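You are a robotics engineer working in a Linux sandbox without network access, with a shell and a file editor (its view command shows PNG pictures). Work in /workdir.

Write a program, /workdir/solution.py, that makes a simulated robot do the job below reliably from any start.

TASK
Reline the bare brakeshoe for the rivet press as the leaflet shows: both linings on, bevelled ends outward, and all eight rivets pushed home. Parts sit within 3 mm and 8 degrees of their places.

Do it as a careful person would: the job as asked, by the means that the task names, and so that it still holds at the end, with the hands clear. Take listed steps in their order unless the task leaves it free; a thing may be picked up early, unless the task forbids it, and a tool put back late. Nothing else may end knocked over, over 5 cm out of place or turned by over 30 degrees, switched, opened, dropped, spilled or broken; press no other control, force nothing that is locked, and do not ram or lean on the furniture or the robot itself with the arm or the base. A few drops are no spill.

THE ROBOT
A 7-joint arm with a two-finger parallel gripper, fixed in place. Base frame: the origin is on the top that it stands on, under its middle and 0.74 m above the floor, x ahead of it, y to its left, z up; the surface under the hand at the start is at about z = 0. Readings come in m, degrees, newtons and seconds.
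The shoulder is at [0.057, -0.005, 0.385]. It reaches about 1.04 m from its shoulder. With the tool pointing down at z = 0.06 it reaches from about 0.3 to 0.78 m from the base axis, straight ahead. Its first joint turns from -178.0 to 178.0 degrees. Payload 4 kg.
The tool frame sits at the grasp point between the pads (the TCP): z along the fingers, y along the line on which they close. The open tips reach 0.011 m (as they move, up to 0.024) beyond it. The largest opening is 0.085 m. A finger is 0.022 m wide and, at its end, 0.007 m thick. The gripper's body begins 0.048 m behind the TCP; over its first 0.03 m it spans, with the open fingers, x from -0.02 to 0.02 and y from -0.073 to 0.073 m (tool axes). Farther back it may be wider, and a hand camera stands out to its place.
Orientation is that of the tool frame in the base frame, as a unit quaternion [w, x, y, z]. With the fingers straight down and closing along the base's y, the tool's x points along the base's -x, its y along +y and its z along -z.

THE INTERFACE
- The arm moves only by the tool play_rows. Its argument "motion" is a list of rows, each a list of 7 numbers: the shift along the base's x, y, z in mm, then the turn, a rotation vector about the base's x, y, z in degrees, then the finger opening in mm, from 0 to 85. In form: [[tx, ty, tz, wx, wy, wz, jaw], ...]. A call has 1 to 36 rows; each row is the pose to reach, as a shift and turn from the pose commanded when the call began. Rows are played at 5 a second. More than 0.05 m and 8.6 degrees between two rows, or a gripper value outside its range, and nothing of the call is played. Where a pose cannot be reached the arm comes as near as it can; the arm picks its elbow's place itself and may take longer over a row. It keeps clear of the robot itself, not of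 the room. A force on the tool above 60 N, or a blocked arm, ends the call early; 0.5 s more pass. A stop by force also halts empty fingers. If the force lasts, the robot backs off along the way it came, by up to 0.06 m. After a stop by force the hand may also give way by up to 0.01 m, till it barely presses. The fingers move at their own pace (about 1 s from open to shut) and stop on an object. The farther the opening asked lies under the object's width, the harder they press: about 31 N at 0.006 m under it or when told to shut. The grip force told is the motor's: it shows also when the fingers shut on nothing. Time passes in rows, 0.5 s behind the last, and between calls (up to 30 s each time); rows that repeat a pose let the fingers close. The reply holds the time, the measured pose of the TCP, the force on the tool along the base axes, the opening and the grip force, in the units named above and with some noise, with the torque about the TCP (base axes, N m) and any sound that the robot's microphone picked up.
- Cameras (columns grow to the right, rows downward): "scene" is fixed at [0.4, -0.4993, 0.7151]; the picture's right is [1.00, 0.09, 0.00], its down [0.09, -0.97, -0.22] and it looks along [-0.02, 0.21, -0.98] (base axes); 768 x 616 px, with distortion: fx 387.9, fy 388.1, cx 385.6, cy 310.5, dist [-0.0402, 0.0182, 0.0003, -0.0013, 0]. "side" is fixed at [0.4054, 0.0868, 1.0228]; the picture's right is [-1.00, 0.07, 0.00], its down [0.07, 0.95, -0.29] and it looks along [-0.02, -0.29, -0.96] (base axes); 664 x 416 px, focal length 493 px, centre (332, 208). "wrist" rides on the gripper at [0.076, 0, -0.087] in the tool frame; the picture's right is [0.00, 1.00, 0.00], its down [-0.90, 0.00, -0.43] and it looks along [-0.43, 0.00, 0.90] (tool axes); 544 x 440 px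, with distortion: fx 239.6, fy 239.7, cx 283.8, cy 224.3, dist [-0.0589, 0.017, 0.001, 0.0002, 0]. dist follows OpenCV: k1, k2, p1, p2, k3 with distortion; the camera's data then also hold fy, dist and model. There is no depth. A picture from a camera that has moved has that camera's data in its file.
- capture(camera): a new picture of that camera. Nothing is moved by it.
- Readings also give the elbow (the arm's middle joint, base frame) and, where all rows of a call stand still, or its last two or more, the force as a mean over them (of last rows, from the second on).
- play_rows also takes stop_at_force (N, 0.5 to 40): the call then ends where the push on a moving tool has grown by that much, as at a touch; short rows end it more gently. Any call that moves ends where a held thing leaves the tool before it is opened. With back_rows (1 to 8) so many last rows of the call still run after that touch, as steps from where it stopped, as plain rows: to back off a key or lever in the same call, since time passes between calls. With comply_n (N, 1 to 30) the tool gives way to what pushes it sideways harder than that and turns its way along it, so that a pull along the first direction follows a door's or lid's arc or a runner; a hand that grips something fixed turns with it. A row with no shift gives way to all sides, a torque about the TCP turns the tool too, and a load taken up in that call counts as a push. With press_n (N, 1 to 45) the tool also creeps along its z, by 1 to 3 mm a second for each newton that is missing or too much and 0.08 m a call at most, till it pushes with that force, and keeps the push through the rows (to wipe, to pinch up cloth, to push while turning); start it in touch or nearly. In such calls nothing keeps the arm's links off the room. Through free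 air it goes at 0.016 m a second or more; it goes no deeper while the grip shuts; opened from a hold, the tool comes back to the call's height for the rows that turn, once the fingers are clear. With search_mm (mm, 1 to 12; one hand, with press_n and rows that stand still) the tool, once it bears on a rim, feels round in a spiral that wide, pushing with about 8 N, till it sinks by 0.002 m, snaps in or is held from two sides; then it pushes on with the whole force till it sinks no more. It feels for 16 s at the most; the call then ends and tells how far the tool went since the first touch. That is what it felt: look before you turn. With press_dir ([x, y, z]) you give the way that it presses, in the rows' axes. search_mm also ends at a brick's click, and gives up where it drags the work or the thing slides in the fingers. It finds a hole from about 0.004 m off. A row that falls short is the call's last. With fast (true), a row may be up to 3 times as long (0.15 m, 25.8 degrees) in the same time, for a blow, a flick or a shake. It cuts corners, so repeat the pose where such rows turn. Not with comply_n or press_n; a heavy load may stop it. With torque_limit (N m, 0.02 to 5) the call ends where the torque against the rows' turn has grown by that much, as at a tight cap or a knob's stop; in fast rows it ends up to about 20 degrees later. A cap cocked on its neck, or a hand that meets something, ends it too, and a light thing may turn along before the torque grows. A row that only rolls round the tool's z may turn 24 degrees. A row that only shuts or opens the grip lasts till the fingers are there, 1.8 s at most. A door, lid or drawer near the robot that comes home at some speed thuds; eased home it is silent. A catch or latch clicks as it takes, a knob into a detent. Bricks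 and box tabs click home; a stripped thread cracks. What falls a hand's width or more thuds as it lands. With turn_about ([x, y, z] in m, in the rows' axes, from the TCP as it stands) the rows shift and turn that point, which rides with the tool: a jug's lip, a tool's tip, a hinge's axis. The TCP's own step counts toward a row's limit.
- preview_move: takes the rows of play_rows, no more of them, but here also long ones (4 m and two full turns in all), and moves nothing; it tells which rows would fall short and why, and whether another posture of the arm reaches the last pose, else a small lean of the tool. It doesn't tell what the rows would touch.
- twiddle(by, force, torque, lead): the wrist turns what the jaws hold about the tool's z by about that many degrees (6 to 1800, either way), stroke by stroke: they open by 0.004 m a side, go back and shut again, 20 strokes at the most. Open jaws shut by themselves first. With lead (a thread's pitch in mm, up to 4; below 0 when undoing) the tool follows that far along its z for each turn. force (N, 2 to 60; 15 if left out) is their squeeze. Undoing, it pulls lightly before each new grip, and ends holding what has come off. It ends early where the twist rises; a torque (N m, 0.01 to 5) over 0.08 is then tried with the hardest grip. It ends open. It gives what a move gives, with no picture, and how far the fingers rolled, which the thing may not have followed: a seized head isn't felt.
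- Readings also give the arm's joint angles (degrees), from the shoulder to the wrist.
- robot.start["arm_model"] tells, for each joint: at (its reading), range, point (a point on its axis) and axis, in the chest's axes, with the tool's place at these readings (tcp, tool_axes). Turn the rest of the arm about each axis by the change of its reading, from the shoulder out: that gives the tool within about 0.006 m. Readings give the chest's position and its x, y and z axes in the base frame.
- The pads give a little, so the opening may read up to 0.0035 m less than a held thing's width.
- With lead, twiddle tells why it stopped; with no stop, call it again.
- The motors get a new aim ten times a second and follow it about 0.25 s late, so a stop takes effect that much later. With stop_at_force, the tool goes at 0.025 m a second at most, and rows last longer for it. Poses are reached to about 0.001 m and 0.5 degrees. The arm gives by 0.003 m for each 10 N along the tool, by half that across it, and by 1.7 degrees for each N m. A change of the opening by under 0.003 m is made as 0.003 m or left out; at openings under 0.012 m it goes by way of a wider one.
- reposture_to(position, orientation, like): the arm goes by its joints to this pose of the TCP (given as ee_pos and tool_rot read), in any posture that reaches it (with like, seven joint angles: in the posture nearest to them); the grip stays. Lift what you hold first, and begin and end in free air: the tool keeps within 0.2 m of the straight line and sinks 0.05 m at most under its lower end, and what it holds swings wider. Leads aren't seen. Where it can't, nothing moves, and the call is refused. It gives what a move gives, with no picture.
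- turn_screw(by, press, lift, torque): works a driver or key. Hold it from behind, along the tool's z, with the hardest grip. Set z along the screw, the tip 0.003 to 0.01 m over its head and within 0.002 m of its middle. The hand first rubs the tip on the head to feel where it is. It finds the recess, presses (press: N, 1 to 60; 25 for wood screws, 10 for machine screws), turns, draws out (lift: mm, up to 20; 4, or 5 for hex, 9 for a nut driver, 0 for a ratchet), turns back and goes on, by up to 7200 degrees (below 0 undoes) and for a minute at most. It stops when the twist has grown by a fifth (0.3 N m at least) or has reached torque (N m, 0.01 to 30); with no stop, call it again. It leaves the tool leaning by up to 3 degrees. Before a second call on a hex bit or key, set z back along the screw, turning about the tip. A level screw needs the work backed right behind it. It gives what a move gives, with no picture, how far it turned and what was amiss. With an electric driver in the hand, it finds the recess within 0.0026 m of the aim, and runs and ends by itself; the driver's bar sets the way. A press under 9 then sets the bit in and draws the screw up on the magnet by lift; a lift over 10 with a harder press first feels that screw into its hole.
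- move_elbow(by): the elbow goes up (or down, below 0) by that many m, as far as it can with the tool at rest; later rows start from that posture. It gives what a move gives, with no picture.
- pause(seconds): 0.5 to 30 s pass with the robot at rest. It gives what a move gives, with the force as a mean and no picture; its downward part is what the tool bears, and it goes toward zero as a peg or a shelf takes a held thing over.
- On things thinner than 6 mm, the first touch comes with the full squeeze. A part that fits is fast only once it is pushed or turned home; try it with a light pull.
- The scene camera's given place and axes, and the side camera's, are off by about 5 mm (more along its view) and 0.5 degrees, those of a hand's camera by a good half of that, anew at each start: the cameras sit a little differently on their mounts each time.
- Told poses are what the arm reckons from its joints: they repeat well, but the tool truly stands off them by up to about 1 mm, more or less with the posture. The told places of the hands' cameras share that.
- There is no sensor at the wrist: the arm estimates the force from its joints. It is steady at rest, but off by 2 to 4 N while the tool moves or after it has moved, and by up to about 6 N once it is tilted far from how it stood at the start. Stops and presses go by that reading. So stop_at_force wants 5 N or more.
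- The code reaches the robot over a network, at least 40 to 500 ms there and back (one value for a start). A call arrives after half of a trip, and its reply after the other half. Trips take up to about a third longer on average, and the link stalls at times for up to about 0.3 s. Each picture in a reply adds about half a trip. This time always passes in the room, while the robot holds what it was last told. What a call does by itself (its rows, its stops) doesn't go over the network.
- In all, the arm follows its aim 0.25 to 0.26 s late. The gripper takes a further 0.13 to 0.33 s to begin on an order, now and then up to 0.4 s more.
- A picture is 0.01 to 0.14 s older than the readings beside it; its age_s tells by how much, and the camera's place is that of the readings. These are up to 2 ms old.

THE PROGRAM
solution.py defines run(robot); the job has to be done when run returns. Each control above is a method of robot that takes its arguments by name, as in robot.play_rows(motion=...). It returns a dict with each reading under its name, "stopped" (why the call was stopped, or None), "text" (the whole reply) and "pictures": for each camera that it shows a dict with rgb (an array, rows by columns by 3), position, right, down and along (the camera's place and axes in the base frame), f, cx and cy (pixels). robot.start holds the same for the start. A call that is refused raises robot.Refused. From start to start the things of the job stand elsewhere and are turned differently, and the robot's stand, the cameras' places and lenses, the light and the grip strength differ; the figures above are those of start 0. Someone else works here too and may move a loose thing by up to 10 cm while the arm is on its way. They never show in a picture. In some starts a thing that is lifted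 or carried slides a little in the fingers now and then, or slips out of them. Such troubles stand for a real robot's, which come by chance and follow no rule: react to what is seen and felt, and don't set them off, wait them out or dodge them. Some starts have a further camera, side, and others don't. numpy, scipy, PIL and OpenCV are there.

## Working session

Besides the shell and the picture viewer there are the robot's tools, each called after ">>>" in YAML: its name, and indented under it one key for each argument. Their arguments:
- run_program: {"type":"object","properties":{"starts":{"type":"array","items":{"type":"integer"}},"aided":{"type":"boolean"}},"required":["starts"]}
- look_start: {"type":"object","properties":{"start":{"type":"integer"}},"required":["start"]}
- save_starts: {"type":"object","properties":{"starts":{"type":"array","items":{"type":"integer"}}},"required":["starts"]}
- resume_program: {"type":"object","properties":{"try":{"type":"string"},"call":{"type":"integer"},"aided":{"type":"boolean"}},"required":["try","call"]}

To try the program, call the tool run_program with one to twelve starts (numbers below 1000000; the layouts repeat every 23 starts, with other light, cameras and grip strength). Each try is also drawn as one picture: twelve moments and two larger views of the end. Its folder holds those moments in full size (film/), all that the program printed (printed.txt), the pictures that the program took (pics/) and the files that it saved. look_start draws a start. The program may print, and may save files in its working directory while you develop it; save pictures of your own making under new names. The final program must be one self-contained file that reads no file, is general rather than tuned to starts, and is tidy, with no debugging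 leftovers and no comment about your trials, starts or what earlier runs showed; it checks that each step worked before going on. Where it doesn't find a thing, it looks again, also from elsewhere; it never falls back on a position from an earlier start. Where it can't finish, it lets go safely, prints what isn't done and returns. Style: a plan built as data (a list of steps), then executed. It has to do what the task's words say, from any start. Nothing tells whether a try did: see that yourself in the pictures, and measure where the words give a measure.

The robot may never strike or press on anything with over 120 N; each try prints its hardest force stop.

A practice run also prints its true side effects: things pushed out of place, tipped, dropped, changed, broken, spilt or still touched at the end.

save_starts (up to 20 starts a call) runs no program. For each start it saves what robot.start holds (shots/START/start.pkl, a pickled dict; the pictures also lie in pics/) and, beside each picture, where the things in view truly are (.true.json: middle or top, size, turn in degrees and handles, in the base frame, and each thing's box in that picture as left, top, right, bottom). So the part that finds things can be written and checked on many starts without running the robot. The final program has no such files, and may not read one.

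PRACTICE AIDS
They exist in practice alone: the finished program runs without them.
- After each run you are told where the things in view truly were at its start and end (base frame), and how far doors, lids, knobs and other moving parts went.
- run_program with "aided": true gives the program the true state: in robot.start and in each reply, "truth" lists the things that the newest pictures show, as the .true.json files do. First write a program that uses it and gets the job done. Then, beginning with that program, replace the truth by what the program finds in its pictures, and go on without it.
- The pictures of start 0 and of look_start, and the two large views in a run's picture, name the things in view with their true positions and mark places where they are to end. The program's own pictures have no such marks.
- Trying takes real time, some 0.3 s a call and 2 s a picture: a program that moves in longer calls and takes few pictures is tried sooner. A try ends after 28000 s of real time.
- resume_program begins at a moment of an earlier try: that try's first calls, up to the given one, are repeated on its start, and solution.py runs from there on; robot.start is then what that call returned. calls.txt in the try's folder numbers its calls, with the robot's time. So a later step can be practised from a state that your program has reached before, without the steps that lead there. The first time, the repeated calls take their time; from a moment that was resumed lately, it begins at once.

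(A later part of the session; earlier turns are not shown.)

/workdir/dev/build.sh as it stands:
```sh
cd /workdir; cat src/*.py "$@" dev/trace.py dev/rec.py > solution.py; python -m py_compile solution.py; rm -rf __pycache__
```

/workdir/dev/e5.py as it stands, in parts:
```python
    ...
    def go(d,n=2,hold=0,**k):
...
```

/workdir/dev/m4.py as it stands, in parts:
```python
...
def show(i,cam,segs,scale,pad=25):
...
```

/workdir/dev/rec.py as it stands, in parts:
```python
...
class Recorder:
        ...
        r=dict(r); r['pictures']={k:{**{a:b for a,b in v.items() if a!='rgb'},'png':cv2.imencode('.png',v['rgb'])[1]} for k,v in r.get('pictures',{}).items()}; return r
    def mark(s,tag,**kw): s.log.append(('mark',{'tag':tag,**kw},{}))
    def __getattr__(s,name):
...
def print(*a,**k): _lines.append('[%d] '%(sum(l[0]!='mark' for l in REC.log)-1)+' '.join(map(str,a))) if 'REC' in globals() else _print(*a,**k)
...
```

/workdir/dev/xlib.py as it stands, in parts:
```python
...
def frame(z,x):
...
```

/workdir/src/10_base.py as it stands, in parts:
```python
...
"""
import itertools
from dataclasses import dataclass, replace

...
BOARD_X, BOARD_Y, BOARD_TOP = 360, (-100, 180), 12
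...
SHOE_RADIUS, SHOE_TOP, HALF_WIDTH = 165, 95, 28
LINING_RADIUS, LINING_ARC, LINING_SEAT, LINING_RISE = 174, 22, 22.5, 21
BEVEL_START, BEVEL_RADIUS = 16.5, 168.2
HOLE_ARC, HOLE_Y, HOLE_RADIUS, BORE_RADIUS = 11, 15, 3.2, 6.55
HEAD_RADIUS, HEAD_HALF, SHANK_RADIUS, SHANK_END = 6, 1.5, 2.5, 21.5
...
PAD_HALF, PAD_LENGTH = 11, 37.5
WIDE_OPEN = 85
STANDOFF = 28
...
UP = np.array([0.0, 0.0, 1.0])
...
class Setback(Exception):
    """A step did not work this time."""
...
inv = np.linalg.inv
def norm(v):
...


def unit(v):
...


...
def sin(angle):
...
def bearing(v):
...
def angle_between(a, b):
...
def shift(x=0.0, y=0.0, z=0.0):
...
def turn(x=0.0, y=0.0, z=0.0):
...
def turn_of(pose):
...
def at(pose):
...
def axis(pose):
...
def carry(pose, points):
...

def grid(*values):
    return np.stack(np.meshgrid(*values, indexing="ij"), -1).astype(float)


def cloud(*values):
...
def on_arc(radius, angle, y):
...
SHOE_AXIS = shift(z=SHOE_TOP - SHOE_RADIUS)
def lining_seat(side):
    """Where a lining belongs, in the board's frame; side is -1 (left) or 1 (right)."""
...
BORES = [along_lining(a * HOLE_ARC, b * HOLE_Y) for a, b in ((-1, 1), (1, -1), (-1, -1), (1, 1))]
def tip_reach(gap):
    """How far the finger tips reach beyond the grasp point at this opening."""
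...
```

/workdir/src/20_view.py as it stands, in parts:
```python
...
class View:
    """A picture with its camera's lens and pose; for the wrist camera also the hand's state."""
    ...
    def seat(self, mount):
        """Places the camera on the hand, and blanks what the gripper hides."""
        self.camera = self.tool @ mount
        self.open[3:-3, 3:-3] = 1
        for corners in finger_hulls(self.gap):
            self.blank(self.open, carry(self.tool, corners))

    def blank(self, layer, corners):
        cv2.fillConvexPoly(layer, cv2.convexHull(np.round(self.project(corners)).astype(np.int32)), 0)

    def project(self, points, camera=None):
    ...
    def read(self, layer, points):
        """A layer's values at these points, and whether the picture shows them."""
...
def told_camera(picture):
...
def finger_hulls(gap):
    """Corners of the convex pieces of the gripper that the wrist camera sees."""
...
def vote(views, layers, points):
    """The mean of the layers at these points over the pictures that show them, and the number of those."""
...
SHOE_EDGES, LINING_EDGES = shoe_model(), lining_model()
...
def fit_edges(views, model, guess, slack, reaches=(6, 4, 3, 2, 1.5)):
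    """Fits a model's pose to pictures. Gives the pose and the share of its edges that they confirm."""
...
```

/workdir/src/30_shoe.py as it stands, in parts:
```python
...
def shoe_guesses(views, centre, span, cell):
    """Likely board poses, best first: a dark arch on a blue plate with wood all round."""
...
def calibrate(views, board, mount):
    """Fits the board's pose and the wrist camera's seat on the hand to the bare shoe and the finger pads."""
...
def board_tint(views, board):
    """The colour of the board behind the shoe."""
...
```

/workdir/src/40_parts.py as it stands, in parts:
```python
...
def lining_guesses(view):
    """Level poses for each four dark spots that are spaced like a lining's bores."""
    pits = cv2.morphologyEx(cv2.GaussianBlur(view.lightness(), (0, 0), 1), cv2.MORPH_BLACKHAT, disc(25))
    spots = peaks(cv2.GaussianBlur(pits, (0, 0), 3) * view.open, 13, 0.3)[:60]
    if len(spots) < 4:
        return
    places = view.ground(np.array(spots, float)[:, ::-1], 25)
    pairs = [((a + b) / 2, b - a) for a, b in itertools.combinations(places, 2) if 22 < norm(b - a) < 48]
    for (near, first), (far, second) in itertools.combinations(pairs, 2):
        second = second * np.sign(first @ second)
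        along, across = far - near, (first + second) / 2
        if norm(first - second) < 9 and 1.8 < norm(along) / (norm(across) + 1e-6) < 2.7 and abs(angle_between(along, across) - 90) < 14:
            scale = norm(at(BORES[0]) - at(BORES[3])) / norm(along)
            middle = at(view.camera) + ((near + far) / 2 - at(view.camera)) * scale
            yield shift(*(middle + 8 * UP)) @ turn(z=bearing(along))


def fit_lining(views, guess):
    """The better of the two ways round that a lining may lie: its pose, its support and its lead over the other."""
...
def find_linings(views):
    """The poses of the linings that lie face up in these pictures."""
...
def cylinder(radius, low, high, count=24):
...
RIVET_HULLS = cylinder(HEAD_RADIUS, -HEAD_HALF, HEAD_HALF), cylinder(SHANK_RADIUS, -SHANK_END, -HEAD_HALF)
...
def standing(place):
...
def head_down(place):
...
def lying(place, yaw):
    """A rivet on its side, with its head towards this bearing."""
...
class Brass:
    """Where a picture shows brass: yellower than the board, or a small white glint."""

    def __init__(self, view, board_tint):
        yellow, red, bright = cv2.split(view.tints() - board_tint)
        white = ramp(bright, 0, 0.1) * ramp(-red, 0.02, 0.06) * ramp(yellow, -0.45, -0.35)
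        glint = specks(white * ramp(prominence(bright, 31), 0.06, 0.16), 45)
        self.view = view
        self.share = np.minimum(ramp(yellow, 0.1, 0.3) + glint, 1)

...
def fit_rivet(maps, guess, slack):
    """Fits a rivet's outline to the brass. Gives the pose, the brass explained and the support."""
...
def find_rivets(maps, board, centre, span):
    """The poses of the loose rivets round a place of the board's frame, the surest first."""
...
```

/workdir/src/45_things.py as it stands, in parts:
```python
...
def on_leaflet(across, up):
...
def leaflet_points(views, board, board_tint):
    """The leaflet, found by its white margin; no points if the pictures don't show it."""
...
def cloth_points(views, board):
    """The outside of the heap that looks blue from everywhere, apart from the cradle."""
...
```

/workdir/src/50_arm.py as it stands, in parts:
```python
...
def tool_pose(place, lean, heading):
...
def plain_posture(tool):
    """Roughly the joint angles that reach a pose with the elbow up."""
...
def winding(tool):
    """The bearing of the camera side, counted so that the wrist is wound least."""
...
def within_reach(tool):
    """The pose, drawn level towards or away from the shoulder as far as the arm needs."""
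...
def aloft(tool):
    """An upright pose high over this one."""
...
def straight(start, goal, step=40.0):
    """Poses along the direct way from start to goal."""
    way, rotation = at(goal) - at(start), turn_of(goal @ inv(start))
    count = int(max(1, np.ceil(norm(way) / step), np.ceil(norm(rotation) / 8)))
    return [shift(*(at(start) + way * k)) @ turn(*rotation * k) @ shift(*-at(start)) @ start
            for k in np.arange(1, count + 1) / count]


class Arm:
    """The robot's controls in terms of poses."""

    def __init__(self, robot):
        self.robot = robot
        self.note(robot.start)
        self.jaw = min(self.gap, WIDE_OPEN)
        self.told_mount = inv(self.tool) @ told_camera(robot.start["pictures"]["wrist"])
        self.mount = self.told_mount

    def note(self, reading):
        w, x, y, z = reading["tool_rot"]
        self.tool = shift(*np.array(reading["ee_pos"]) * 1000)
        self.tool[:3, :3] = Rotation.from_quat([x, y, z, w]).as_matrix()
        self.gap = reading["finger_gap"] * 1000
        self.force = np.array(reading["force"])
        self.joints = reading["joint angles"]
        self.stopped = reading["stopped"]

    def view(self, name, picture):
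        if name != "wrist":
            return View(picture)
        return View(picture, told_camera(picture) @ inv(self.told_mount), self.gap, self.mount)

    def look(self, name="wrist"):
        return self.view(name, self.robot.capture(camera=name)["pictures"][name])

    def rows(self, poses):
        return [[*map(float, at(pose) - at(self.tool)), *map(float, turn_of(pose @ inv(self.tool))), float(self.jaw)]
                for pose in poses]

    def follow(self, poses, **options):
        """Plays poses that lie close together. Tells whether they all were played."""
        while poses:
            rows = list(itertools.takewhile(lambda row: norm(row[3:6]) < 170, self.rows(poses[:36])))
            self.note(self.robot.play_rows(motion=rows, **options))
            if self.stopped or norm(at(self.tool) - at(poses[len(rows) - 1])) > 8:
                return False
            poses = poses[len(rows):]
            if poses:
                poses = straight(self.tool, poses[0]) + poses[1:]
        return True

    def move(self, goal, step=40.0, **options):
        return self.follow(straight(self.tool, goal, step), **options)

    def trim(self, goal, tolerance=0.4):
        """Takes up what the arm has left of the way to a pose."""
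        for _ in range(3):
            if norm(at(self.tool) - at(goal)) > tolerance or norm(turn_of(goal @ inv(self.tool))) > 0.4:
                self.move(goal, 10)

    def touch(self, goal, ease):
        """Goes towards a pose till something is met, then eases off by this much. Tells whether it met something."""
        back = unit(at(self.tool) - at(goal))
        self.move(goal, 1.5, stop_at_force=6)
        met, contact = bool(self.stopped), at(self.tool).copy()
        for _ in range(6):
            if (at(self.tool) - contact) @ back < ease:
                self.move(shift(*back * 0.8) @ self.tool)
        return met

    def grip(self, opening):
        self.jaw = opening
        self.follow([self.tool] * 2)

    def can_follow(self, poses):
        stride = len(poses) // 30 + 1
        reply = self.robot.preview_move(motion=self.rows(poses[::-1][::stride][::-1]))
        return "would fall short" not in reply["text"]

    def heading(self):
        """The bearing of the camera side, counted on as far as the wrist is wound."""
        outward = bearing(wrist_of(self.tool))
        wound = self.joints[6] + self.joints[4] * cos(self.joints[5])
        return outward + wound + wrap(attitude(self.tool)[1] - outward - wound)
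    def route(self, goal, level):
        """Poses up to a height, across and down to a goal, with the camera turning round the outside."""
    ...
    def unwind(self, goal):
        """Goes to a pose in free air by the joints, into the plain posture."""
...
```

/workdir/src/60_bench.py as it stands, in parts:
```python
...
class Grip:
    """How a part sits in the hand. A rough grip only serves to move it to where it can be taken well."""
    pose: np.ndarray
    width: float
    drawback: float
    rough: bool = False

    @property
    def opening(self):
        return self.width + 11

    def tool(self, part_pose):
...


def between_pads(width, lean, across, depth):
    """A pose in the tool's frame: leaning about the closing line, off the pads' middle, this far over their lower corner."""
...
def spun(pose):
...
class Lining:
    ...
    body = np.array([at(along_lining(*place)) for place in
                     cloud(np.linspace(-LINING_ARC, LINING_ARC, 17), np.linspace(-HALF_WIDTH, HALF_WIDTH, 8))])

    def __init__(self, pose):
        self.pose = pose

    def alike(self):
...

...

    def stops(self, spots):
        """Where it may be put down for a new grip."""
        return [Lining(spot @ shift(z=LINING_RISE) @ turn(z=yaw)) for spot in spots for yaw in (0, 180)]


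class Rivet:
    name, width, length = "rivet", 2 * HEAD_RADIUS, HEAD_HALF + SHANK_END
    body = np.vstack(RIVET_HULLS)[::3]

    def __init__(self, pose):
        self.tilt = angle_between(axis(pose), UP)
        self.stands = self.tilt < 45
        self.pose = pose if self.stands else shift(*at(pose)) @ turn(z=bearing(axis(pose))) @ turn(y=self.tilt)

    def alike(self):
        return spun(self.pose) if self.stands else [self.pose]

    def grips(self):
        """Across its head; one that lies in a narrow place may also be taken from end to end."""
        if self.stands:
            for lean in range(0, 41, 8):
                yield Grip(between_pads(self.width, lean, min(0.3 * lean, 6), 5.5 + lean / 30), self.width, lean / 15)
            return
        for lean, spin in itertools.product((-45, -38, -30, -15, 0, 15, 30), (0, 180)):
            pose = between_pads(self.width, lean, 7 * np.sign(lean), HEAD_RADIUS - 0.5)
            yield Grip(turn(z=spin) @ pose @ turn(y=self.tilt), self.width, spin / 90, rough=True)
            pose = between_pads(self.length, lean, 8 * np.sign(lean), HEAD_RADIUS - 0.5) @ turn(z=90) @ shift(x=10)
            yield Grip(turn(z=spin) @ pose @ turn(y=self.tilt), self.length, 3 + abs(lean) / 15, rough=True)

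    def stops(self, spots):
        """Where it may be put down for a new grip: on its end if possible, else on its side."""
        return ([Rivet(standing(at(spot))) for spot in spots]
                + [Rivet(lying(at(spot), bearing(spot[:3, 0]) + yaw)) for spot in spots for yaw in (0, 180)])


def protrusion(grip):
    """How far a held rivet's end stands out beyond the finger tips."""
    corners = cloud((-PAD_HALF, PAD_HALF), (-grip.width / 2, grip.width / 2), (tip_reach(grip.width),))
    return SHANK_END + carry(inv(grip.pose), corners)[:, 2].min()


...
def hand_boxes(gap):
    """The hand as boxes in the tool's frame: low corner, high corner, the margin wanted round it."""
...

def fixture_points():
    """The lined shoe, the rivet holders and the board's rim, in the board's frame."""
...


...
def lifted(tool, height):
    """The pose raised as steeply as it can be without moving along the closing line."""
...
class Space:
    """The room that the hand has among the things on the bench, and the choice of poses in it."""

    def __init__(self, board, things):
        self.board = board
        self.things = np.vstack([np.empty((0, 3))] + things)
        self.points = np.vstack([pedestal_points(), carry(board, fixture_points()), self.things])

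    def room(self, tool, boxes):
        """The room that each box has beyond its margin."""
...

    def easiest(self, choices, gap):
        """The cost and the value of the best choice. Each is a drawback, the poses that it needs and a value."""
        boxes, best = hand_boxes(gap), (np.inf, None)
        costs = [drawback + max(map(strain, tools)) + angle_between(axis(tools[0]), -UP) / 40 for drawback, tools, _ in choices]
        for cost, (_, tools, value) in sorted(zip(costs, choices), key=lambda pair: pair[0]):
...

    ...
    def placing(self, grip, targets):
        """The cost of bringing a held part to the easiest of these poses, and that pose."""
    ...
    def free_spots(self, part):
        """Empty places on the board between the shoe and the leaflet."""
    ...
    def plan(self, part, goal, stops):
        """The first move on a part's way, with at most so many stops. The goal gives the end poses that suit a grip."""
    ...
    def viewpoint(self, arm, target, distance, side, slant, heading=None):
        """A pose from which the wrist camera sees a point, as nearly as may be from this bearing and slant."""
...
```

```bash
cd /workdir && cp -r src /tmp/src_proto && python - <<'EOF'
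import re
def sub(f,a,b):
    s=open(f).read(); assert s.count(a)==1,(f,a,s.count(a)); open(f,'w').write(s.replace(a,b))
f='src/10_base.py'
sub(f,'import itertools\nfrom dataclasses','import copy\nimport itertools\nfrom collections import Counter\nfrom dataclasses')
sub(f,'174, 22, 22.5, 21','174, 22, 22.5, 22')
sub(f,'''def grid(*values):''','''def between(start, goal, share):
    """The pose at this share of the direct way from start to goal."""
    rotation = turn(*turn_of(goal @ inv(start)) * share)
    return shift(*(at(start) + (at(goal) - at(start)) * share)) @ rotation @ shift(*-at(start)) @ start


def near(a, b, distance, angle=180):
    return norm(at(a) - at(b)) <= distance and norm(turn_of(a @ inv(b))) <= angle


def grid(*values):''')
f='src/20_view.py'
sub(f,'''        for corners in finger_hulls(self.gap):
            self.blank(self.open, carry(self.tool, corners))

    def blank(self, layer, corners):
        cv2.fillConvexPoly(layer, cv2.convexHull(np.round(self.project(corners)).astype(np.int32)), 0)
''','''        self.open = self.without(carry(self.tool, hull) for hull in finger_hulls(self.gap)).open

    def without(self, hulls):
        """The picture with these convex things blanked."""
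        view = copy.copy(self)
        view.open = self.open.copy()
        for hull in hulls:
            cv2.fillConvexPoly(view.open, cv2.convexHull(np.round(self.project(hull)).astype(np.int32)), 0)
        return view
''')
f='src/40_parts.py'
sub(f,'''    for (near, first), (far, second) in itertools''','''    for (start, first), (end, second) in itertools''')
sub(f,'far - near, (first','end - start, (first')
sub(f,'((near + far) / 2','((start + end) / 2')
sub(f,'''    def __init__(self, view, board_tint):
''','''    def __init__(self, view, board_tint, glints=True):
''')
sub(f,'0.1, 0.3) + glint, 1)','0.1, 0.3) + glint * glints, 1)')
open(f,'a').write('''def brass_in_bore(maps, bore):
    """The share of a bore's mouth that shows brass; None if it is hidden."""
    points = carry(bore, np.vstack([cylinder(radius, -1, -1, 8) for radius in (1.5, 3, 4)]))
    share, count = vote([brass.view for brass in maps], [brass.share for brass in maps], points)
    return np.average(share, weights=count) if count.mean() > 0.7 else None


''')
f='src/50_arm.py'
sub(f,'''    way, rotation = at(goal) - at(start), turn_of(goal @ inv(start))
    count = int(max(1, np.ceil(norm(way) / step), np.ceil(norm(rotation) / 8)))
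    return [shift(*(at(start) + way * k)) @ turn(*rotation * k) @ shift(*-at(start)) @ start
            for k in np.arange(1, count + 1) / count]
''','''    count = int(max(norm(at(goal) - at(start)) / step, norm(turn_of(goal @ inv(start))) / 8)) + 1
    return [between(start, goal, (k + 1) / count) for k in range(count)]
''')
s=open(f).read()
a=s.index('class Arm:'); b=s.index('    def can_follow')
s=s[:a]+'''class Arm:
    """The robot's controls in terms of poses: tool is the pose that it reads, aim the one that it was told."""

    def __init__(self, robot):
        self.robot = robot
        self.note(robot.start)
        self.jaw = min(self.gap, WIDE_OPEN)
        self.cameras = list(robot.start["pictures"])
        self.told_mount = inv(self.tool) @ told_camera(robot.start["pictures"]["wrist"])
        self.mount = self.told_mount

    def note(self, reading, aim=None):
        """Takes in a reading. A stop sets the aim anew; it is then the mean of the readings, which scatter round it."""
        w, x, y, z = reading["tool_rot"]
        self.tool = shift(*np.array(reading["ee_pos"]) * 1000)
        self.tool[:3, :3] = Rotation.from_quat([x, y, z, w]).as_matrix()
        self.gap = reading["finger_gap"] * 1000
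        self.joints = reading["joint angles"]
        self.stopped = reading["stopped"]
        if aim is None or self.stopped or not near(aim, self.tool, 2, 1.5):
            self.aim, self.readings = self.tool, 1
        else:
            self.readings = min(self.readings + 1, 8)
            self.aim = between(aim, self.tool, 1 / self.readings)

    def view(self, name, picture):
        if name != "wrist":
            return View(picture)
        return View(picture, told_camera(picture) @ inv(self.told_mount), self.gap, self.mount)

    def look(self, name="wrist"):
        return self.view(name, self.robot.capture(camera=name)["pictures"][name])

    def rows(self, poses):
        rows, rotation = [], np.zeros(3)
        for pose in poses:
            short = turn_of(pose @ inv(self.aim))
            long = short - 360 * unit(short)
            rotation = short if norm(short - rotation) <= norm(long - rotation) else long
            rows.append(np.r_[at(pose) - at(self.aim), rotation, self.jaw].tolist())
        return rows

    def follow(self, poses, **options):
        """Plays poses that lie close together. Tells whether they all were played."""
        while poses:
            rows = list(itertools.takewhile(lambda row: norm(row[3:6]) < 170, self.rows(poses[:36])))
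            last, poses = poses[len(rows) - 1], poses[len(rows):]
            self.note(self.robot.play_rows(motion=rows, **options), last)
            if self.stopped or not near(self.tool, last, 8, 6):
                return False
            if poses:
                poses = straight(self.aim, poses[0], 45) + poses[1:]
        return True

    def move(self, goal, step=10.0):
        if not self.follow(straight(self.aim, goal, step)):
            raise Setback(self.stopped or "the arm fell short")

    def touch(self, goal, force=6):
        """Goes slowly towards a pose till something is met. Gives the way that is left."""
        self.follow(straight(self.aim, goal, 2.5), stop_at_force=force)
        return norm(at(self.aim) - at(goal))

    def grip(self, opening):
        self.jaw = opening
        self.follow([self.aim] * 2)

'''+s[b:].replace('self.tool','self.aim')
open(f,'w').write(s)
f='src/60_bench.py'
sub(f,'''HALF_WIDTH, HALF_WIDTH, 8))])
''','''HALF_WIDTH, HALF_WIDTH, 8))])
    hull = np.r_[body * (1.03, 1.08, 1), body * (1, 1.08, 1) - 10 * UP]
''')
sub(f,'''    body = np.vstack(RIVET_HULLS)[::3]
''','''    body = hull = np.vstack(RIVET_HULLS)[::3]
''')
sub(f,'''        self.stands = self.tilt < 45
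        self.pose = pose if self.stands else shift(*at(pose)) @ turn(z=bearing(axis(pose))) @ turn(y=self.tilt)

    def alike(self):
        return spun(self.pose) if self.stands else [self.pose]

    def grips(self):
        """Across its head; one that lies in a narrow place may also be taken from end to end."""
        if self.stands:
            for lean in range(0, 41, 8):
                yield Grip(between_pads(self.width, lean, min(0.3 * lean, 6), 5.5 + lean / 30), self.width, lean / 15)
            return
        for lean, spin in itertools.product((-45, -38, -30, -15, 0, 15, 30), (0, 180)):
            pose = between_pads(self.width, lean, 7 * np.sign(lean), HEAD_RADIUS - 0.5)
            yield Grip(turn(z=spin) @ pose @ turn(y=self.tilt), self.width, spin / 90, rough=True)
            pose = between_pads(self.length, lean, 8 * np.sign(lean), HEAD_RADIUS - 0.5) @ turn(z=90) @ shift(x=10)
            yield Grip(turn(z=spin) @ pose @ turn(y=self.tilt), self.length, 3 + abs(lean) / 15, rough=True)

    def stops(self, spots):
        """Where it may be put down for a new grip: on its end if possible, else on its side."""
        return ([Rivet(standing(at(spot))) for spot in spots]
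                + [Rivet(lying(at(spot), bearing(spot[:3, 0]) + yaw)) for spot in spots for yaw in (0, 180)])
''','''        self.stands, self.lies = self.tilt < 45, 45 <= self.tilt < 135
        self.pose = shift(*at(pose)) @ turn(z=bearing(axis(pose))) @ turn(y=self.tilt) if self.lies else pose

    def alike(self):
        return [self.pose] if self.lies else spun(self.pose)

    def grips(self):
        """Across its head, best with the shank leaning into the camera's view; else from end to end or by the shank."""
        if self.stands:
            for lean, drawback in ((22, 0), (16, 0.4), (28, 0.4), (34, 1), (40, 2), (8, 3), (0, 5)):
                yield Grip(between_pads(self.width, lean, min(0.25 * lean, 6), 5.5 + lean / 30), self.width, drawback)
        elif self.lies:
            for lean, spin in itertools.product((-45, -38, -30, -15, 0, 15, 30), (0, 180)):
                pose = between_pads(self.width, lean, 7 * np.sign(lean), HEAD_RADIUS - 0.5)
                yield Grip(turn(z=spin) @ pose @ turn(y=self.tilt), self.width, spin / 90, rough=True)
                pose = between_pads(self.length, lean, 8 * np.sign(lean), HEAD_RADIUS - 0.5) @ turn(z=90) @ shift(x=10)
                yield Grip(turn(z=spin) @ pose @ turn(y=self.tilt), self.length, 3 + abs(lean) / 15, rough=True)
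        else:
            for lean in (-40, -25, 0, 25, 40):
                pose = between_pads(2 * SHANK_RADIUS, lean, 0, 9) @ turn(y=180) @ shift(z=13)
                yield Grip(pose, 2 * SHANK_RADIUS, 0, rough=True)

    def stops(self, spots):
        """Where it may be put down for a new grip: on its end if possible, else so that it comes to lie."""
        on_side = [lying(at(spot), bearing(spot[:3, 0]) + yaw) for spot in spots for yaw in (0, 180)]
        if self.stands or self.lies:
            return [Rivet(pose) for pose in [standing(at(spot)) for spot in spots] + on_side]
        return [Rivet(pose) for pose in [pose @ turn(y=30) for pose in on_side] + [head_down(at(spot)) for spot in spots]]
''')
sub(f,'''def fixture_points():''','''SHOE_HULLS = [carry(SHOE_AXIS, on_arc(*cloud((SHOE_RADIUS - 4, LINING_RADIUS + 2), (angle, angle + 12), (-29, 29)).T))
              for angle in range(-48, 48, 12)]


def fixture_points():''')
sub(f,'''    def __init__(self, board, things):
        self.board = board
''','''    def __init__(self, board, things, failed):
        self.board, self.failed = board, failed
''')
sub(f,'''    def easiest(self, choices, gap):''','''    def effort(self, tools):
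        """What speaks against these poses: strain, lean, and having failed there before."""
        failures = sum(near(tools[0], pose, 45, 22) for pose in self.failed)
        return max(map(strain, tools)) + angle_between(axis(tools[0]), -UP) / 40 + 2 * failures

    def easiest(self, choices, gap):''')
sub(f,'drawback + max(map(strain, tools)) + angle_between(axis(tools[0]), -UP) / 40 for','drawback + self.effort(tools) for')
EOF
cat > src/70_job.py <<'EOF'
# ---------------------------------------------------------------- the job

LEFT, RIGHT = -1, 1
SIDE_NAMES = {LEFT: "left", RIGHT: "right"}

# A sight is a point of the board's frame, the camera's distance, bearing and slant from it, and maybe the hand's heading.
SHOE_SIGHTS = [((-40, 0, 80), 200, 180, 20, 180), ((0, 0, 80), 190, 90, 20, 90),
               ((30, 0, 80), 200, 45, 15, 30), ((0, 0, 80), 200, -90, 5, 90)]
SEARCH_AREAS = np.r_[cloud((-290, 0, 290), (-140, 110)), cloud((-470, 470), (-120, 110))]
AREA_HALF = 190

# Where a rivet's end is tried, one after the other, round the place at which its hole is seen.
FEELS = [(0, 0), (-1.4, 0), (1.4, 0), (0, 1.3), (0, -1.3), (-2.8, 0), (2.8, 0),
         (-1.5, 1.3), (-1.5, -1.3), (1.5, 1.3), (1.5, -1.3), (-4.2, 0)]


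def area_sights(x, y):
    side = 1 if x > 0 else -1
    return [((x - 15 * side, y - 110, 20), 240, 90 + 30 * side, 15), ((x, y + 40, 20), 230, 90, 10),
            ((x, y + 40, 20), 230, 90 + 90 * side, 30), ((x, y + 20, 20), 230, -90 - 30 * side, 25)]


def lining_sights(side):
    return [(at(lining_seat(side)) * (0.8, 1, 1), 190, way * (90 - 20 * side), 22) for way in (1, -1)]


def misfit(lining, side):
    """How far the bores of a lining (in the board's frame) stand beside the shoe's holes, and how far over them."""
    offsets = np.array([at(inv(lining_seat(side) @ bore) @ lining @ bore) for bore in BORES])
    return norm(offsets[:, :2]).max(), abs(offsets[:, 2]).max()


class Job:
    def __init__(self, robot):
        self.arm = Arm(robot)
        self.home = self.goal = self.arm.tool
        self.board = self.tint = None
        self.held = self.grip = None
        self.clutter, self.loose, self.failed = [], [], []
        self.bench_views = []
        self.laid = {}
        self.done = set()

    # Getting about

    def space(self, without=None):
        things = [carry(part.pose, part.body) for part in self.loose if part is not without]
        return Space(self.board, self.clutter + things, self.failed)

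    def on_board(self, pose):
        return at(inv(self.board) @ pose)

    def free_path(self, goal):
        """The lowest route to a pose that keeps the hand and its load clear."""
        space, boxes = self.space(), hand_boxes(max(self.arm.gap, self.arm.jaw))
        if self.held:
            load = carry(self.grip.pose, self.held.body)
            boxes = np.vstack([boxes, np.r_[load.min(0), load.max(0), 9]])
        wanted = np.minimum(np.minimum(space.room(self.arm.aim, boxes), space.room(goal, boxes)) - 3, 15)
        for level in range(110, 351, 30):
            path = self.arm.route(goal, level)
            if all((space.room(tool, boxes) >= wanted).all() for tool in path):
                break
        return path

    def travel(self, goal):
        self.goal, path = goal, self.free_path(goal)
        if not self.arm.can_follow(path):
            self.arm.go(self.free_path(aloft(self.arm.aim)))
            self.arm.unwind(aloft(goal))
            path = self.free_path(goal)
        self.arm.go(path)

    def see(self, sights):
        """Pictures from those of the sights to which the camera can be brought."""
        views, yaw = [], bearing(self.board[:3, 0])
        self.arm.jaw = WIDE_OPEN
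        for point, distance, side, slant, *heading in sights:
            tool = self.space().viewpoint(self.arm, carry(self.board, point), distance, yaw + side, slant, *np.add(heading, yaw))
            if tool is not None:
                self.travel(tool)
                views.append(self.arm.look())
        return views

    # Finding things

    def bare(self, views):
        """The pictures without what covers the shoe."""
        hulls = [carry(self.board @ pose, Lining.hull) for pose in self.laid.values()]
        if self.held:
            hulls.append(carry(self.arm.tool @ self.grip.pose, self.held.hull))
        return [view.without(hulls) for view in views]

    def brass(self, views):
        return [Brass(view, self.tint) for view in views]

    def note_clutter(self, views):
        self.bench_views = (self.bench_views + views)[-16:]
        leaflet = leaflet_points(self.bench_views, self.board, self.tint)
        self.clutter = [leaflet if len(leaflet) else self.clutter[0], cloth_points(self.bench_views, self.board)]

    def find_shoe(self):
        """Finds the shoe roughly in all cameras, then finely from close by."""
        if self.board is not None:
            self.travel(self.home)
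        for aside in (0, 25, -25):
            self.arm.move(turn(z=aside) @ self.home, 40)
            overview = [self.arm.look(name) for name in self.arm.cameras]
            for self.board in shoe_guesses(overview, (300, 0), 750, 8):
                wide_leaflet = on_leaflet(np.arange(-BOARD_X, BOARD_X + 1, 20), np.arange(0, 320, 20))
                self.clutter = [carry(self.board @ shift(y=BOARD_Y[1]), wide_leaflet)]
                views = self.see([((0, 0, 60), 300, 90, 3)])
                for guess in shoe_guesses(views, at(self.board), 270, 3)[:1]:
                    self.board = fit_edges(views, SHOE_EDGES, guess, (20, 20, 4, 0.5, 0.5, 5))[0]
                    views += self.see(SHOE_SIGHTS)
                    board, mount, support = calibrate(views, self.board, self.arm.mount)
                    if support > 0.6 - 0.15 * len(self.laid):
                        self.board, self.arm.mount, self.tint = board, mount, board_tint(views, board)
                        self.note_clutter(views)
                        self.clutter.append(cloth_points(views + overview, board))
                        return
                self.travel(self.home)
        raise Setback("the shoe is nowhere to be seen")

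    def survey(self, centre):
        """Finds the loose parts round a place of the board's frame."""
        def inside(part, margin):
            return abs(self.on_board(part.pose)[:2] - centre).max() < AREA_HALF + margin

        def seated(pose):
            return any(near(pose, self.board @ laid, 10) for laid in self.laid.values())

        views = self.see(area_sights(*centre))
        if len(views) < 2:
            return
        linings = [Lining(pose) for pose in find_linings(views) if not seated(pose)]
        maps = self.brass(view.without(SHOE_HULLS) for view in views)
        found = linings + [Rivet(pose) for pose in find_rivets(maps, self.board, centre, AREA_HALF)]
        self.loose = found + [part for part in self.loose if not inside(part, -30) and not any(same(part, new) for new in found)]
        self.note_clutter(views)

    def find_parts(self, side):
        self.survey((295 * side, 60))

    def check_side(self, side):
        """Looks at one half of the shoe, and notes whether its lining and each of its rivets are in place."""
        views = self.see(lining_sights(side))
        if not views:
            raise Setback("the camera can't be brought over the shoe")
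        pose, support, _ = fit_lining(views, self.board @ lining_seat(side))
        covered = [view.without([carry(pose, Lining.hull)] * int(support > 0.55)) for view in views]
        board = self.confirm_shoe(covered)
        beside, over = misfit(inv(board) @ pose, side)
        riveted = any(Step(Job.insert_rivet, side, bore) in self.done for bore in range(len(BORES)))
        if support > 0.55 and beside < (2.8 if riveted else 1.3) and over < 4:
            self.laid[side] = inv(self.board) @ pose
            self.done.add(Step(Job.lay_lining, side))
            self.loose = [part for part in self.loose if not same(part, Lining(pose))]
            self.check_bores(side, range(len(BORES)), views)
        else:
            self.laid.pop(side, None)
            self.done -= {step for step in PLAN if step.side == side and step.action is not Job.find_parts}

    def check_bores(self, side, bores, views):
        maps = self.brass(views)
        for bore in bores:
            share = brass_in_bore(maps, self.mouth(side, bore))
            if share is not None and share > 0.4:
                self.done.add(Step(Job.insert_rivet, side, bore))
            elif share is not None:
                self.done -= {Step(Job.insert_rivet, side, bore), Step(Job.push_rivet, side, bore)}

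    def confirm_shoe(self, views):
        """The board's pose as these pictures show it."""
        board, support = fit_edges(self.bare(views), SHOE_EDGES, self.board, (3, 3, 0.1, 0.02, 0.02, 0.5), (4, 3, 2, 1.5))
        if support < 0.25:
            raise Setback("the shoe is not where it was")
        return board

    def confirm_lining(self, side, view):
        """Takes the pose of a lining on the shoe anew from a picture."""
        pose, support = fit_edges([view], LINING_EDGES, self.board @ self.laid[side], (3, 3, 1.5, 0.5, 0.5, 1), (5, 4, 3, 2, 1.5))
        if support < 0.5 or misfit(inv(self.board) @ pose, side)[0] > 3.5:
            raise Setback("the lining is not where it was")
        self.laid[side] = inv(self.board) @ pose

    def mouth(self, side, bore):
        return self.board @ self.laid[side] @ BORES[bore]

    # Handling

    def choose(self, kind, side, goal):
        """The easiest move with a part of this kind, if possible one from this side. Searches the bench if need be."""
        last_place = self.on_board(self.failed[-1])[:2] if self.failed else (295 * side, 60)
        for area in [None, *sorted(SEARCH_AREAS, key=lambda area: norm(area - last_place))]:
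            if area is not None:
                self.survey(area)
            parts = [part for part in self.loose if isinstance(part, kind)]
            for wanted in (True, False):
                moves = [self.space(part).plan(part, goal, 3) for part in parts if (self.on_board(part.pose)[0] * side > 0) == wanted]
                if any(moves):
                    return min(filter(None, moves), key=lambda move: move.cost)
        raise Setback(f"no {kind.name} is within reach")

    def check_load(self):
        if abs(self.arm.gap - self.grip.width) > 3.5:
            raise Setback(f"the {self.held.name} is not in the fingers as it should be")

    def pick_up(self, move):
        arm, part, grip = self.arm, move.part, move.grip
        arm.jaw = grip.opening
        self.travel(lifted(move.tool, STANDOFF))
        pose, found = part.refit(arm.look(), self.tint, move.tool @ grip.pose)
        if not found:
            raise Setback(f"the {part.name} is not where it was")
        tool = grip.tool(pose)
        arm.move(lifted(tool, 18))
        arm.touch(lifted(tool, -4 if grip.on_floor else 0), 6 if grip.on_floor else 8)
        if not near(arm.aim, tool, 4.5 if grip.on_floor else 2.5):
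            raise Setback(f"the fingers met something beside the {part.name}")
        if arm.stopped:
            arm.move(lifted(arm.aim, 0.6))
        arm.grip(max(grip.width - 12, 0))
        self.loose.remove(part)
        self.held, self.grip = part, replace(grip)
        arm.move(lifted(arm.aim, STANDOFF))
        self.check_load()

    def inspect_load(self):
        """Looks at how the held part sits in the fingers. Gives the picture."""
        self.check_load()
        view = self.arm.look()
        heads = [carry(self.mouth(step.side, step.bore), cylinder(BORE_RADIUS + 1.5, -1, 0))
                 for step in self.done if step.action is Job.insert_rivet]
        pose, found = self.held.refit_held(view.without(heads * isinstance(self.held, Rivet)), self.tint, view.tool @ self.grip.pose)
        if not found:
            raise Setback(f"the {self.held.name} has shifted in the fingers")
        self.grip.pose = inv(view.tool) @ pose
        return view

    def bring(self, goal, height):
        """Carries the held part to this height over the easiest of its goal's poses. Gives that pose and a picture."""
        for _ in range(3):
            target = self.space().placing(self.grip, goal(self.grip))[1]
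            if target is None:
                break
            hover = target @ shift(z=height)
            if near(self.arm.aim, self.grip.tool(hover), 20, 25):
                self.arm.move(self.grip.tool(hover))
            else:
                self.travel(self.grip.tool(hover))
            view = self.inspect_load()
            if near(view.tool @ self.grip.pose, hover, 8, 6):
                return target, view
        raise Setback(f"the {self.held.name} can't be placed as it is held")

    def let_go(self, direction=UP):
        self.arm.grip(min(max(self.grip.opening, self.arm.gap + 8), WIDE_OPEN))
        self.held = self.grip = None
        self.arm.move(shift(*direction * STANDOFF) @ self.arm.aim)

    def lower(self, tool, direction=UP):
        """Sets the held part down at about this pose of the tool, by touch."""
        self.arm.move(shift(*direction * 9) @ tool)
        self.arm.touch(shift(*direction * -8) @ tool)
        self.let_go(direction)

    def put_down(self, stop):
        """Puts the held part on the board, and looks at how it has come to rest."""
        if isinstance(stop, Rivet) and not stop.stands:
            target = self.space().placing(self.grip, stop.alike())[1]
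            self.travel(lifted(self.grip.tool(target), STANDOFF))
        else:
            target = self.bring(lambda grip: stop.alike(), STANDOFF)[0]
        self.lower(self.grip.tool(target))
        self.survey(self.on_board(stop.pose)[:2] - (0, 30))

    def fetch(self, kind, side, goal):
        """Gets a part into the hand with a grip that suits the goal."""
        for _ in range(6):
            move = self.choose(kind, side, goal)
            self.pick_up(move)
            if move.stop is None:
                return
            self.put_down(move.stop)
        raise Setback(f"no good grip on a {kind.name} was found")

    # Assembling

    def lay_lining(self, side):
        def goal(grip):
            return [] if grip.rough else [board @ lining_seat(side)]

        board = self.board
        self.fetch(Lining, side, goal)
        beside = [self.grip.tool(board @ shift(y=y, z=55) @ lining_seat(side)) for y in (-85, 85)]
        lookout = self.space().easiest([(norm(at(tool) - at(self.arm.aim)) / 200, [tool], tool) for tool in beside], WIDE_OPEN)[1]
        if lookout is not None:
            self.travel(lookout)
            board = self.confirm_shoe([self.inspect_load()])
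        seat = self.bring(goal, 16)[0]
        self.lower(self.grip.tool(seat), axis(seat))
        self.check_side(side)
        if side not in self.laid:
            raise Setback("the lining does not lie on its holes")

    def insert_rivet(self, side, bore):
        def goal(grip):
            suits = protrusion(grip) > 10.5 and not grip.rough
            return spun(self.mouth(side, bore) @ shift(z=SHANK_END - 10)) if suits else []

        arm = self.arm
        self.fetch(Rivet, side, goal)
        for feel in FEELS:
            target, view = self.bring(goal, 24)
            in_bore = inv(self.mouth(side, bore)) @ target
            self.confirm_lining(side, view.without([carry(view.tool @ self.grip.pose, Rivet.hull)]))
            entry = self.mouth(side, bore) @ in_bore @ shift(*feel, 10)
            arm.move(self.grip.tool(entry @ shift(z=5)))
            left = arm.touch(self.grip.tool(entry @ shift(z=1.5 - protrusion(self.grip))))
            self.check_load()
            if left < 2.5:
                return self.let_go(axis(entry))
            arm.move(self.grip.tool(entry @ shift(z=5)))
        raise Setback("the rivet does not find its hole")

    def push_rivet(self, side, bore):
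        """Pushes on the head with shut fingers till they bear on the lining."""
        arm, mouth = self.arm, self.mouth(side, bore)
        tips = [(abs(lean) / 8, between_pads(0, lean, 6 * np.sign(lean), 5 * sin(abs(lean)))) for lean in range(-30, 31, 10)]
        choices = [(drawback, [pose @ shift(z=height) @ inv(tip) for height in (6, STANDOFF)], pose @ inv(tip))
                   for drawback, tip in tips for pose in spun(mouth)]
        tool = self.space().easiest([(drawback + abs(winding(tool) - arm.heading()) / 120, needs, tool)
                                     for drawback, needs, tool in choices], 0)[1]
        if tool is None:
            raise Setback("the rivet's head is out of reach")
        over = shift(*axis(mouth) * STANDOFF) @ tool
        arm.jaw = 0
        self.travel(over)
        for force in (12, 20, 28):
            arm.touch(shift(*axis(mouth) * -12) @ tool, force)
            height = carry(inv(mouth) @ arm.tool, tip_corners(0))[:, 2].min()
            arm.move(over)
            if height < 2:
                break
        arm.grip(60)
        view = arm.look()
        self.confirm_lining(side, view)
        self.check_bores(side, [bore], [view])
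        if height >= 2 or Step(Job.insert_rivet, side, bore) not in self.done:
            raise Setback("the rivet is not home")

    # Setbacks

    def free_hand(self):
        """Backs off, and puts what is still in the fingers down on the board."""
        arm = self.arm
        if self.held and arm.gap < arm.jaw + 2:
            self.held = self.grip = None
        arm.follow(straight(arm.aim, within_reach(lifted(arm.aim, STANDOFF)), 10))
        if self.held:
            space = self.space()
            spots = space.free_spots(self.held) or [self.board @ shift(y=112, z=BOARD_TOP)]
            stops = [pose for stop in self.held.stops(spots) for pose in stop.alike()]
            target = space.placing(self.grip, stops)[1]
            tool = tool_pose(at(spots[0]) + 35 * UP, (0, 0, 0), bearing(spots[0][:3, 0])) if target is None else self.grip.tool(target)
            self.travel(shift(z=40) @ tool)
            arm.touch(shift(z=-15) @ tool)
            self.let_go()

    def recover(self):
        """Frees the hand, and looks again at all that a setback may have changed."""
        places = [self.arm.tool]
        self.failed.append(self.goal)
        self.free_hand()
        if Step(Job.find_shoe) not in self.done:
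            return
        if not near(self.arm.tool, places[0], 80):
            places.append(self.arm.tool)
        self.done.discard(Step(Job.find_shoe))
        for side in (LEFT, RIGHT):
            self.check_side(side)
        self.done.add(Step(Job.find_shoe))
        for place in places:
            self.survey(np.minimum(self.on_board(place)[:2], (np.inf, 80)))

    def withdraw(self):
        self.free_hand()
        if self.board is not None:
            self.travel(self.home)


@dataclass(frozen=True)
class Step:
    action: object
    side: int = None
    bore: int = None

    def perform(self, job):
        self.action(job, *(value for value in (self.side, self.bore) if value is not None))

    def __str__(self):
        words = [self.action.__name__.replace("_", " "), self.bore is not None and str(self.bore + 1), SIDE_NAMES.get(self.side)]
        return " ".join(filter(None, words))


def make_plan():
    steps = [Step(Job.find_shoe), Step(Job.find_parts, RIGHT), Step(Job.find_parts, LEFT)]
    for side in (LEFT, RIGHT):
        steps.append(Step(Job.lay_lining, side))
        steps += [Step(action, side, bore) for bore in range(len(BORES)) for action in (Job.insert_rivet, Job.push_rivet)]
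    return steps + [Step(Job.check_side, RIGHT), Step(Job.check_side, LEFT)]


PLAN = make_plan()
TRIES = 5


def run(robot):
    job, tries, troubled = Job(robot), Counter(), False
    while (todo := [step for step in PLAN if step not in job.done]) and tries[todo[0]] < TRIES:
        step = todo[0]
        try:
            if troubled:
                troubled = False
                job.recover()
            else:
                tries[step] += 1
                step.perform(job)
                job.done.add(step)
        except (Setback, robot.Refused) as setback:
            print(f"{step}: {setback}")
            troubled = True
    job.withdraw()
    print("Not done: " + ", ".join(map(str, todo)) if todo else "The shoe is relined.")
EOF
python - <<'EOF'
def sub(f,a,b):
    s=open(f).read(); assert s.count(a)==1,(f,a,s.count(a)); open(f,'w').write(s.replace(a,b))
f='/workdir/src/50_arm.py'
sub(f,'''    def move(self, goal, step=10.0):
        if not self.follow(straight(self.aim, goal, step)):
            raise Setback(self.stopped or "the arm fell short")
''','''    def go(self, poses):
        if not self.follow(poses):
            raise Setback(self.stopped or "the arm fell short")

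    def move(self, goal, step=10.0):
        self.go(straight(self.aim, goal, step))
''')
f='/workdir/src/60_bench.py'
sub(f,'''    rough: bool = False
''','''    rough: bool = False
    on_floor: bool = False
''')
sub(f,'self.width, spin / 90, rough=True)','self.width, spin / 90, rough=True, on_floor=True)')
sub(f,'3 + abs(lean) / 15, rough=True)','3 + abs(lean) / 15, rough=True, on_floor=True)')
sub(f,'''for spot in spots for yaw in (0, 180)]


class Rivet''','''for spot in spots for yaw in (0, 180)]

    def refit(self, view, tint, guess):
        """Its pose by a picture from close by, and whether that shows it."""
        pose, support = fit_edges([view], LINING_EDGES, guess, (4, 4, 2, 2, 2, 3))
        return pose, support > 0.55

    def refit_held(self, view, tint, guess):
        """The same in the fingers, where it may have slid."""
        for slide in (0, -6, 6, -12, 12):
            pose, support = fit_edges([view], LINING_EDGES, guess @ shift(x=slide), (5, 1, 3, 2, 8, 1), (8, 6, 4, 3, 2, 1.5))
            if support > 0.7:
                return pose, True
        return guess, False


class Rivet''')
sub(f,'''def protrusion(grip):
    """How far a held rivet's end stands out beyond the finger tips."""
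    corners = cloud((-PAD_HALF, PAD_HALF), (-grip.width / 2, grip.width / 2), (tip_reach(grip.width),))
    return SHANK_END + carry(inv(grip.pose), corners)[:, 2].min()
''','''def same(part, other):
    return part.name == other.name and near(part.pose, other.pose, 0.9 * part.width)


def tip_corners(gap):
    return cloud((-PAD_HALF, PAD_HALF), (-gap / 2, gap / 2), (tip_reach(gap),))


def protrusion(grip):
    """How far a held rivet's end stands out beyond the finger tips."""
    return SHANK_END + carry(inv(grip.pose), tip_corners(grip.width))[:, 2].min()
''')
sub(f,'''[head_down(at(spot)) for spot in spots]]
''','''[head_down(at(spot)) for spot in spots]]

    def refit(self, view, tint, guess):
        """Its pose by a picture from close by, and whether that shows it."""
        pose, _, support = fit_rivet([Brass(view, tint)], guess, (0.1, 4, 4, 10, 0.1, 0) if self.lies else (4, 4, 0.05, 0, 0, 0))
        return pose, support > 0.35

    def refit_held(self, view, tint, guess):
        """The same in the fingers, where it may have slid or swung."""
        pose, _, support = fit_rivet([Brass(view, tint, glints=False)], guess, (3, 1, 0.1, 1, 5, 0))
        return pose, support > 0.25
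''')
EOF
cat > dev/trace.py <<'EOF'
# ---- development tracing
def _d(a,b):
    m=inv(a)@b; return '%s %s'%(at(m),turn_of(m))
import sys as _sys, functools as _ft
def _wrap(name,show,callers=None):
    owner,attr=(globals()[name.split('.')[0]],name.split('.')[1]) if '.' in name else (None,name)
    f=getattr(owner,attr) if owner else globals()[attr]
    @_ft.wraps(f)
    def g(*a,**k):
        who=_sys._getframe(1).f_code.co_name; r=f(*a,**k); globals()['_who']=who
        if callers is None or who not in callers: print(who+'>'+attr,show(r,*a,**k))
        return r
    setattr(owner,attr,g) if owner else globals().__setitem__(attr,g)
def _mk(kind,r,g): REC.mark(kind,pose=r[0],guess=g,who=_who,rest=r[1:]); return ''
_wrap('fit_edges',lambda r,v,m,g,*a:_mk('lin' if m is LINING_EDGES else 'shoe',r,g)+'%s sup %.2f'%(_d(g,r[0]),r[1]),('find_linings','fit_lining','<listcomp>','<genexpr>'))
_wrap('fit_rivet',lambda r,m,g,*a:_mk('riv',r,g)+'%s gain %.0f sup %.2f'%(_d(g,r[0]),r[1],r[2]),('rivet_at','<listcomp>','<genexpr>'))
_wrap('fit_lining',lambda r,v,g:_mk('lin',r,g)+'%s sup %.2f lead %.2f'%(_d(g,r[0]),r[1],r[2]),('find_linings','<genexpr>'))
_wrap('calibrate',lambda r,v,b,m:(REC.mark('cal',board=r[0],mount=r[1]),at(r[0]),_d(m,r[1]),'%.2f'%r[2])[1:])
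_wrap('board_tint',lambda r,*a:REC.mark('tint',tint=r))
_wrap('misfit',lambda r,*a:'%.2f %.2f'%r,('confirm_lining',))
_wrap('brass_in_bore',lambda r,m,b:(REC.mark('bore',pose=b,share=r,views=len(m)),r and round(r,2))[1])
def _lam(g): return np.degrees(np.arctan2(-g.pose[0,2],-g.pose[2,2]))
_wrap('Job.choose',lambda m,s,*a:'%s at %s tilt %.0f cost %.1f lam %.0f w%d stop %s j %s'%(m.part.name,s.on_board(m.part.pose),angle_between(axis(m.part.pose),UP),m.cost,_lam(m.grip),m.grip.width,m.stop and (s.on_board(m.stop.pose),getattr(m.stop,'tilt','')),np.round(plain_posture(m.tool))))
_wrap('Job.survey',lambda r,s,c:'%s: '%np.round(c)+' '.join('%s%s%d'%(p.name[0],s.on_board(p.pose).round().astype(int),angle_between(axis(p.pose),UP)) for p in s.loose))
_wrap('Arm.touch',lambda r,s,g,*a:'%s left %.1f'%(bool(s.stopped),r))
_wrap('Arm.grip',lambda r,s,o:'%.0f gap %.1f'%(o,s.gap),('let_go','push_rivet'))
_wrap('Arm.unwind',lambda r,s,g:np.round(s.joints))
_perform=Step.perform
def _p(s,job): print('== STEP',s,'t=%.0f'%[l[2]['t'] for l in REC.log if 't' in l[2]][-1]); REC.mark('step',text=str(s)); _perform(s,job)
Step.perform=_p
EOF
sed -i "s/s.log.append(('mark',{'tag':tag,\*\*kw},{}))/s.log.append(('mark',{'tag':tag,**kw},{}))/" dev/rec.py; cat dev/t6.py; sh dev/build.sh; python --version
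```

```text
# plan on the true layouts
exec(open('dev/ld.py').read())
import json
L=Log(SURV[1]); cloth=carry(inv(L.board),cloth_points(L.tagged('shoe')+L.tagged('survey'),L.board))
for n in map(int,sys.argv[1:]) if sys.argv[1:] else range(22):
    T={}
    for f in glob.glob('shots/%d/pics/*.true.json'%n):
        j=json.load(open(f)); j=j if isinstance(j,list) else j.get('things')
        for t in j:
            if 'centre' in t: T[(t['name'],tuple(t['centre']))]=t
    T=list(T.values()); g=lambda k:[t for t in T if k in t['name']]
    s=g('brakeshoe')[0]; B=shift(*C(s)[:2])@turn(z=s['yaw'])
    lf=g('leaflet'); leaf=np.empty((0,3))
    if lf: leaf=carry(shift(*C(lf[0])[:2])@turn(z=lf[0]['yaw'])@shift(y=-95),np.r_[on_leaflet(np.linspace(-210,210,54),np.arange(0,60,8)),on_leaflet(np.linspace(-210,210,22),np.linspace(70,305,13))])
    parts=[Lining(shift(*C(t)[:2],33)@turn(z=t['yaw'])) for t in g('brake lin')]
    for t in g('rivet'):
        c=C(t); fl=floor_height(carry(inv(B),c)); parts.append(Rivet(standing((c[0],c[1],c[2]-11.5)) if t['tilt']<45 else lying((c[0],c[1],fl),t['yaw'])))
    out=[]; t0=time.time()
    for p in parts:
        S=Space(B,[leaf,carry(B,cloth)]+[carry(q.pose,q.body) for q in parts if q is not p and not(q.name=='lining' and p.name=='rivet')])
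        sd=np.sign(carry(inv(B),at(p.pose))[0]); seat=B@lining_seat(sd)
        goal=(lambda grip:[seat]*(not grip.rough)) if p.name=='lining' else (lambda grip:spun(seat@BORES[1]@shift(z=SHANK_END-12))*bool(protrusion(grip)>12.5 and not grip.rough))
        m=S.plan(p,goal,2)
        if not m and sys.argv[1:]:
            print(' picks',[(round(k.cost,1),round(np.degrees(np.arctan2(-k.grip.pose[0,2],-k.grip.pose[2,2])))) for k in S.picks(p)],len(S.free_spots(p)),at(p.pose),'yaw',wrap(bearing(axis(p.pose))-bearing(B[:3,0])))
            if p.name=='rivet':
                for grip in list(p.grips())[::2]: t=p.pose@inv(grip.pose); print('   ',strain(t),S.room(t,hand_boxes(23)).round(0))
                for k in S.picks(p)[:1]:
                    for q in p.stops(S.free_spots(p))[0].alike()[::4]: t=q@inv(k.grip.pose); print('     ',strain(t),S.room(t,hand_boxes(23)).round(0),np.round(plain_posture(t)))
            else:
                for grip in list(p.grips()):
                    t=p.pose@inv(grip.pose)
                    if norm(wrist_of(t))>250: print('   ',norm(wrist_of(t)).round(),norm(wrist_of(lifted(t,28))).round(),strain(t),S.room(t,hand_boxes(72)).round(0),np.round(plain_posture(t)))
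        lam=np.degrees(np.arctan2(-m.grip.pose[0,2],-m.grip.pose[2,2])) if m else 0
        if not m or m.stop or m.cost>6: out.append('%s%s%s:%s'%(p.name[0].upper(),'lr'[int(sd>0)],'' if p.name=='lining' or p.stands else '_','NONE%s'%carry(inv(B),at(p.pose)).round(0) if not m else '%.0f/%.0f%s'%(m.cost,lam,'' if m.stop is None else '*' if getattr(m.stop,'stands',1) else '**w%d'%m.grip.width)))
    print(n,*out,'%.0fs'%(time.time()-t0))
Python 3.13.15
```

```bash
cd /workdir && cat > dev/sub.py <<'EOF'
def sub(f,a,b):
    import glob; f=glob.glob('/workdir/src/%s*'%f)[0]
    s=open(f).read(); assert s.count(a)==1,(f,a,s.count(a)); open(f,'w').write(s.replace(a,b))
EOF
python - <<'EOF'
exec(open('dev/sub.py').read())
sub(70,'''                tries[step] += 1
''','')
sub(70,'''            troubled = True
''','''            tries[step] += 1
            troubled = True
''')
EOF
sed -i "s/p.name=='rivet')\])$/p.name=='rivet')],[])/; s/protrusion(grip)>12.5/protrusion(grip)>10.5/; s/m.cost>6:/m.cost>6 or (p.name=='rivet' and lam<15):/" dev/t6.py; OMP_NUM_THREADS=1 python dev/t6.py; python - <<'EOF'
exec(open('/workdir/dev/ld.py').read())
print([round(protrusion(g),1) for g in Rivet(np.eye(4)).grips()])
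EOF
sh dev/build.sh
```

```text
0 2s
1 2s
2 Lr:7/-35 Rr_:24/0**w23 3s
3 Lr:7/-35 Rr_:NONE[294. 198.   6.] 2s
4 Rl_:30/-30**w23 3s
5 Rr_:24/0**w23 2s
6 Lr:7/-35 2s
7 Lr:7/-35 Rr_:NONE[378.  57.   6.] 2s
8 Lr:7/46 2s
9 2s
10 Lr:7/46 2s
11 Lr:7/34 2s
12 Lr:7/-35 Rl_:28/-15**w23 2s
13 2s
14 1s
15 Lr:7/-35 2s
16 Lr:10/6* 2s
17 1s
18 Lr:6/34 2s
19 Lr:7/-35 Rl_:27/15**w23 3s
20 Rr_:26/15**w23 3s
21 Lr:7/-35 2s
[np.float64(15.3), np.float64(15.5), np.float64(15.1), np.float64(14.9), np.float64(14.7), np.float64(15.7), np.float64(16.0)]
```

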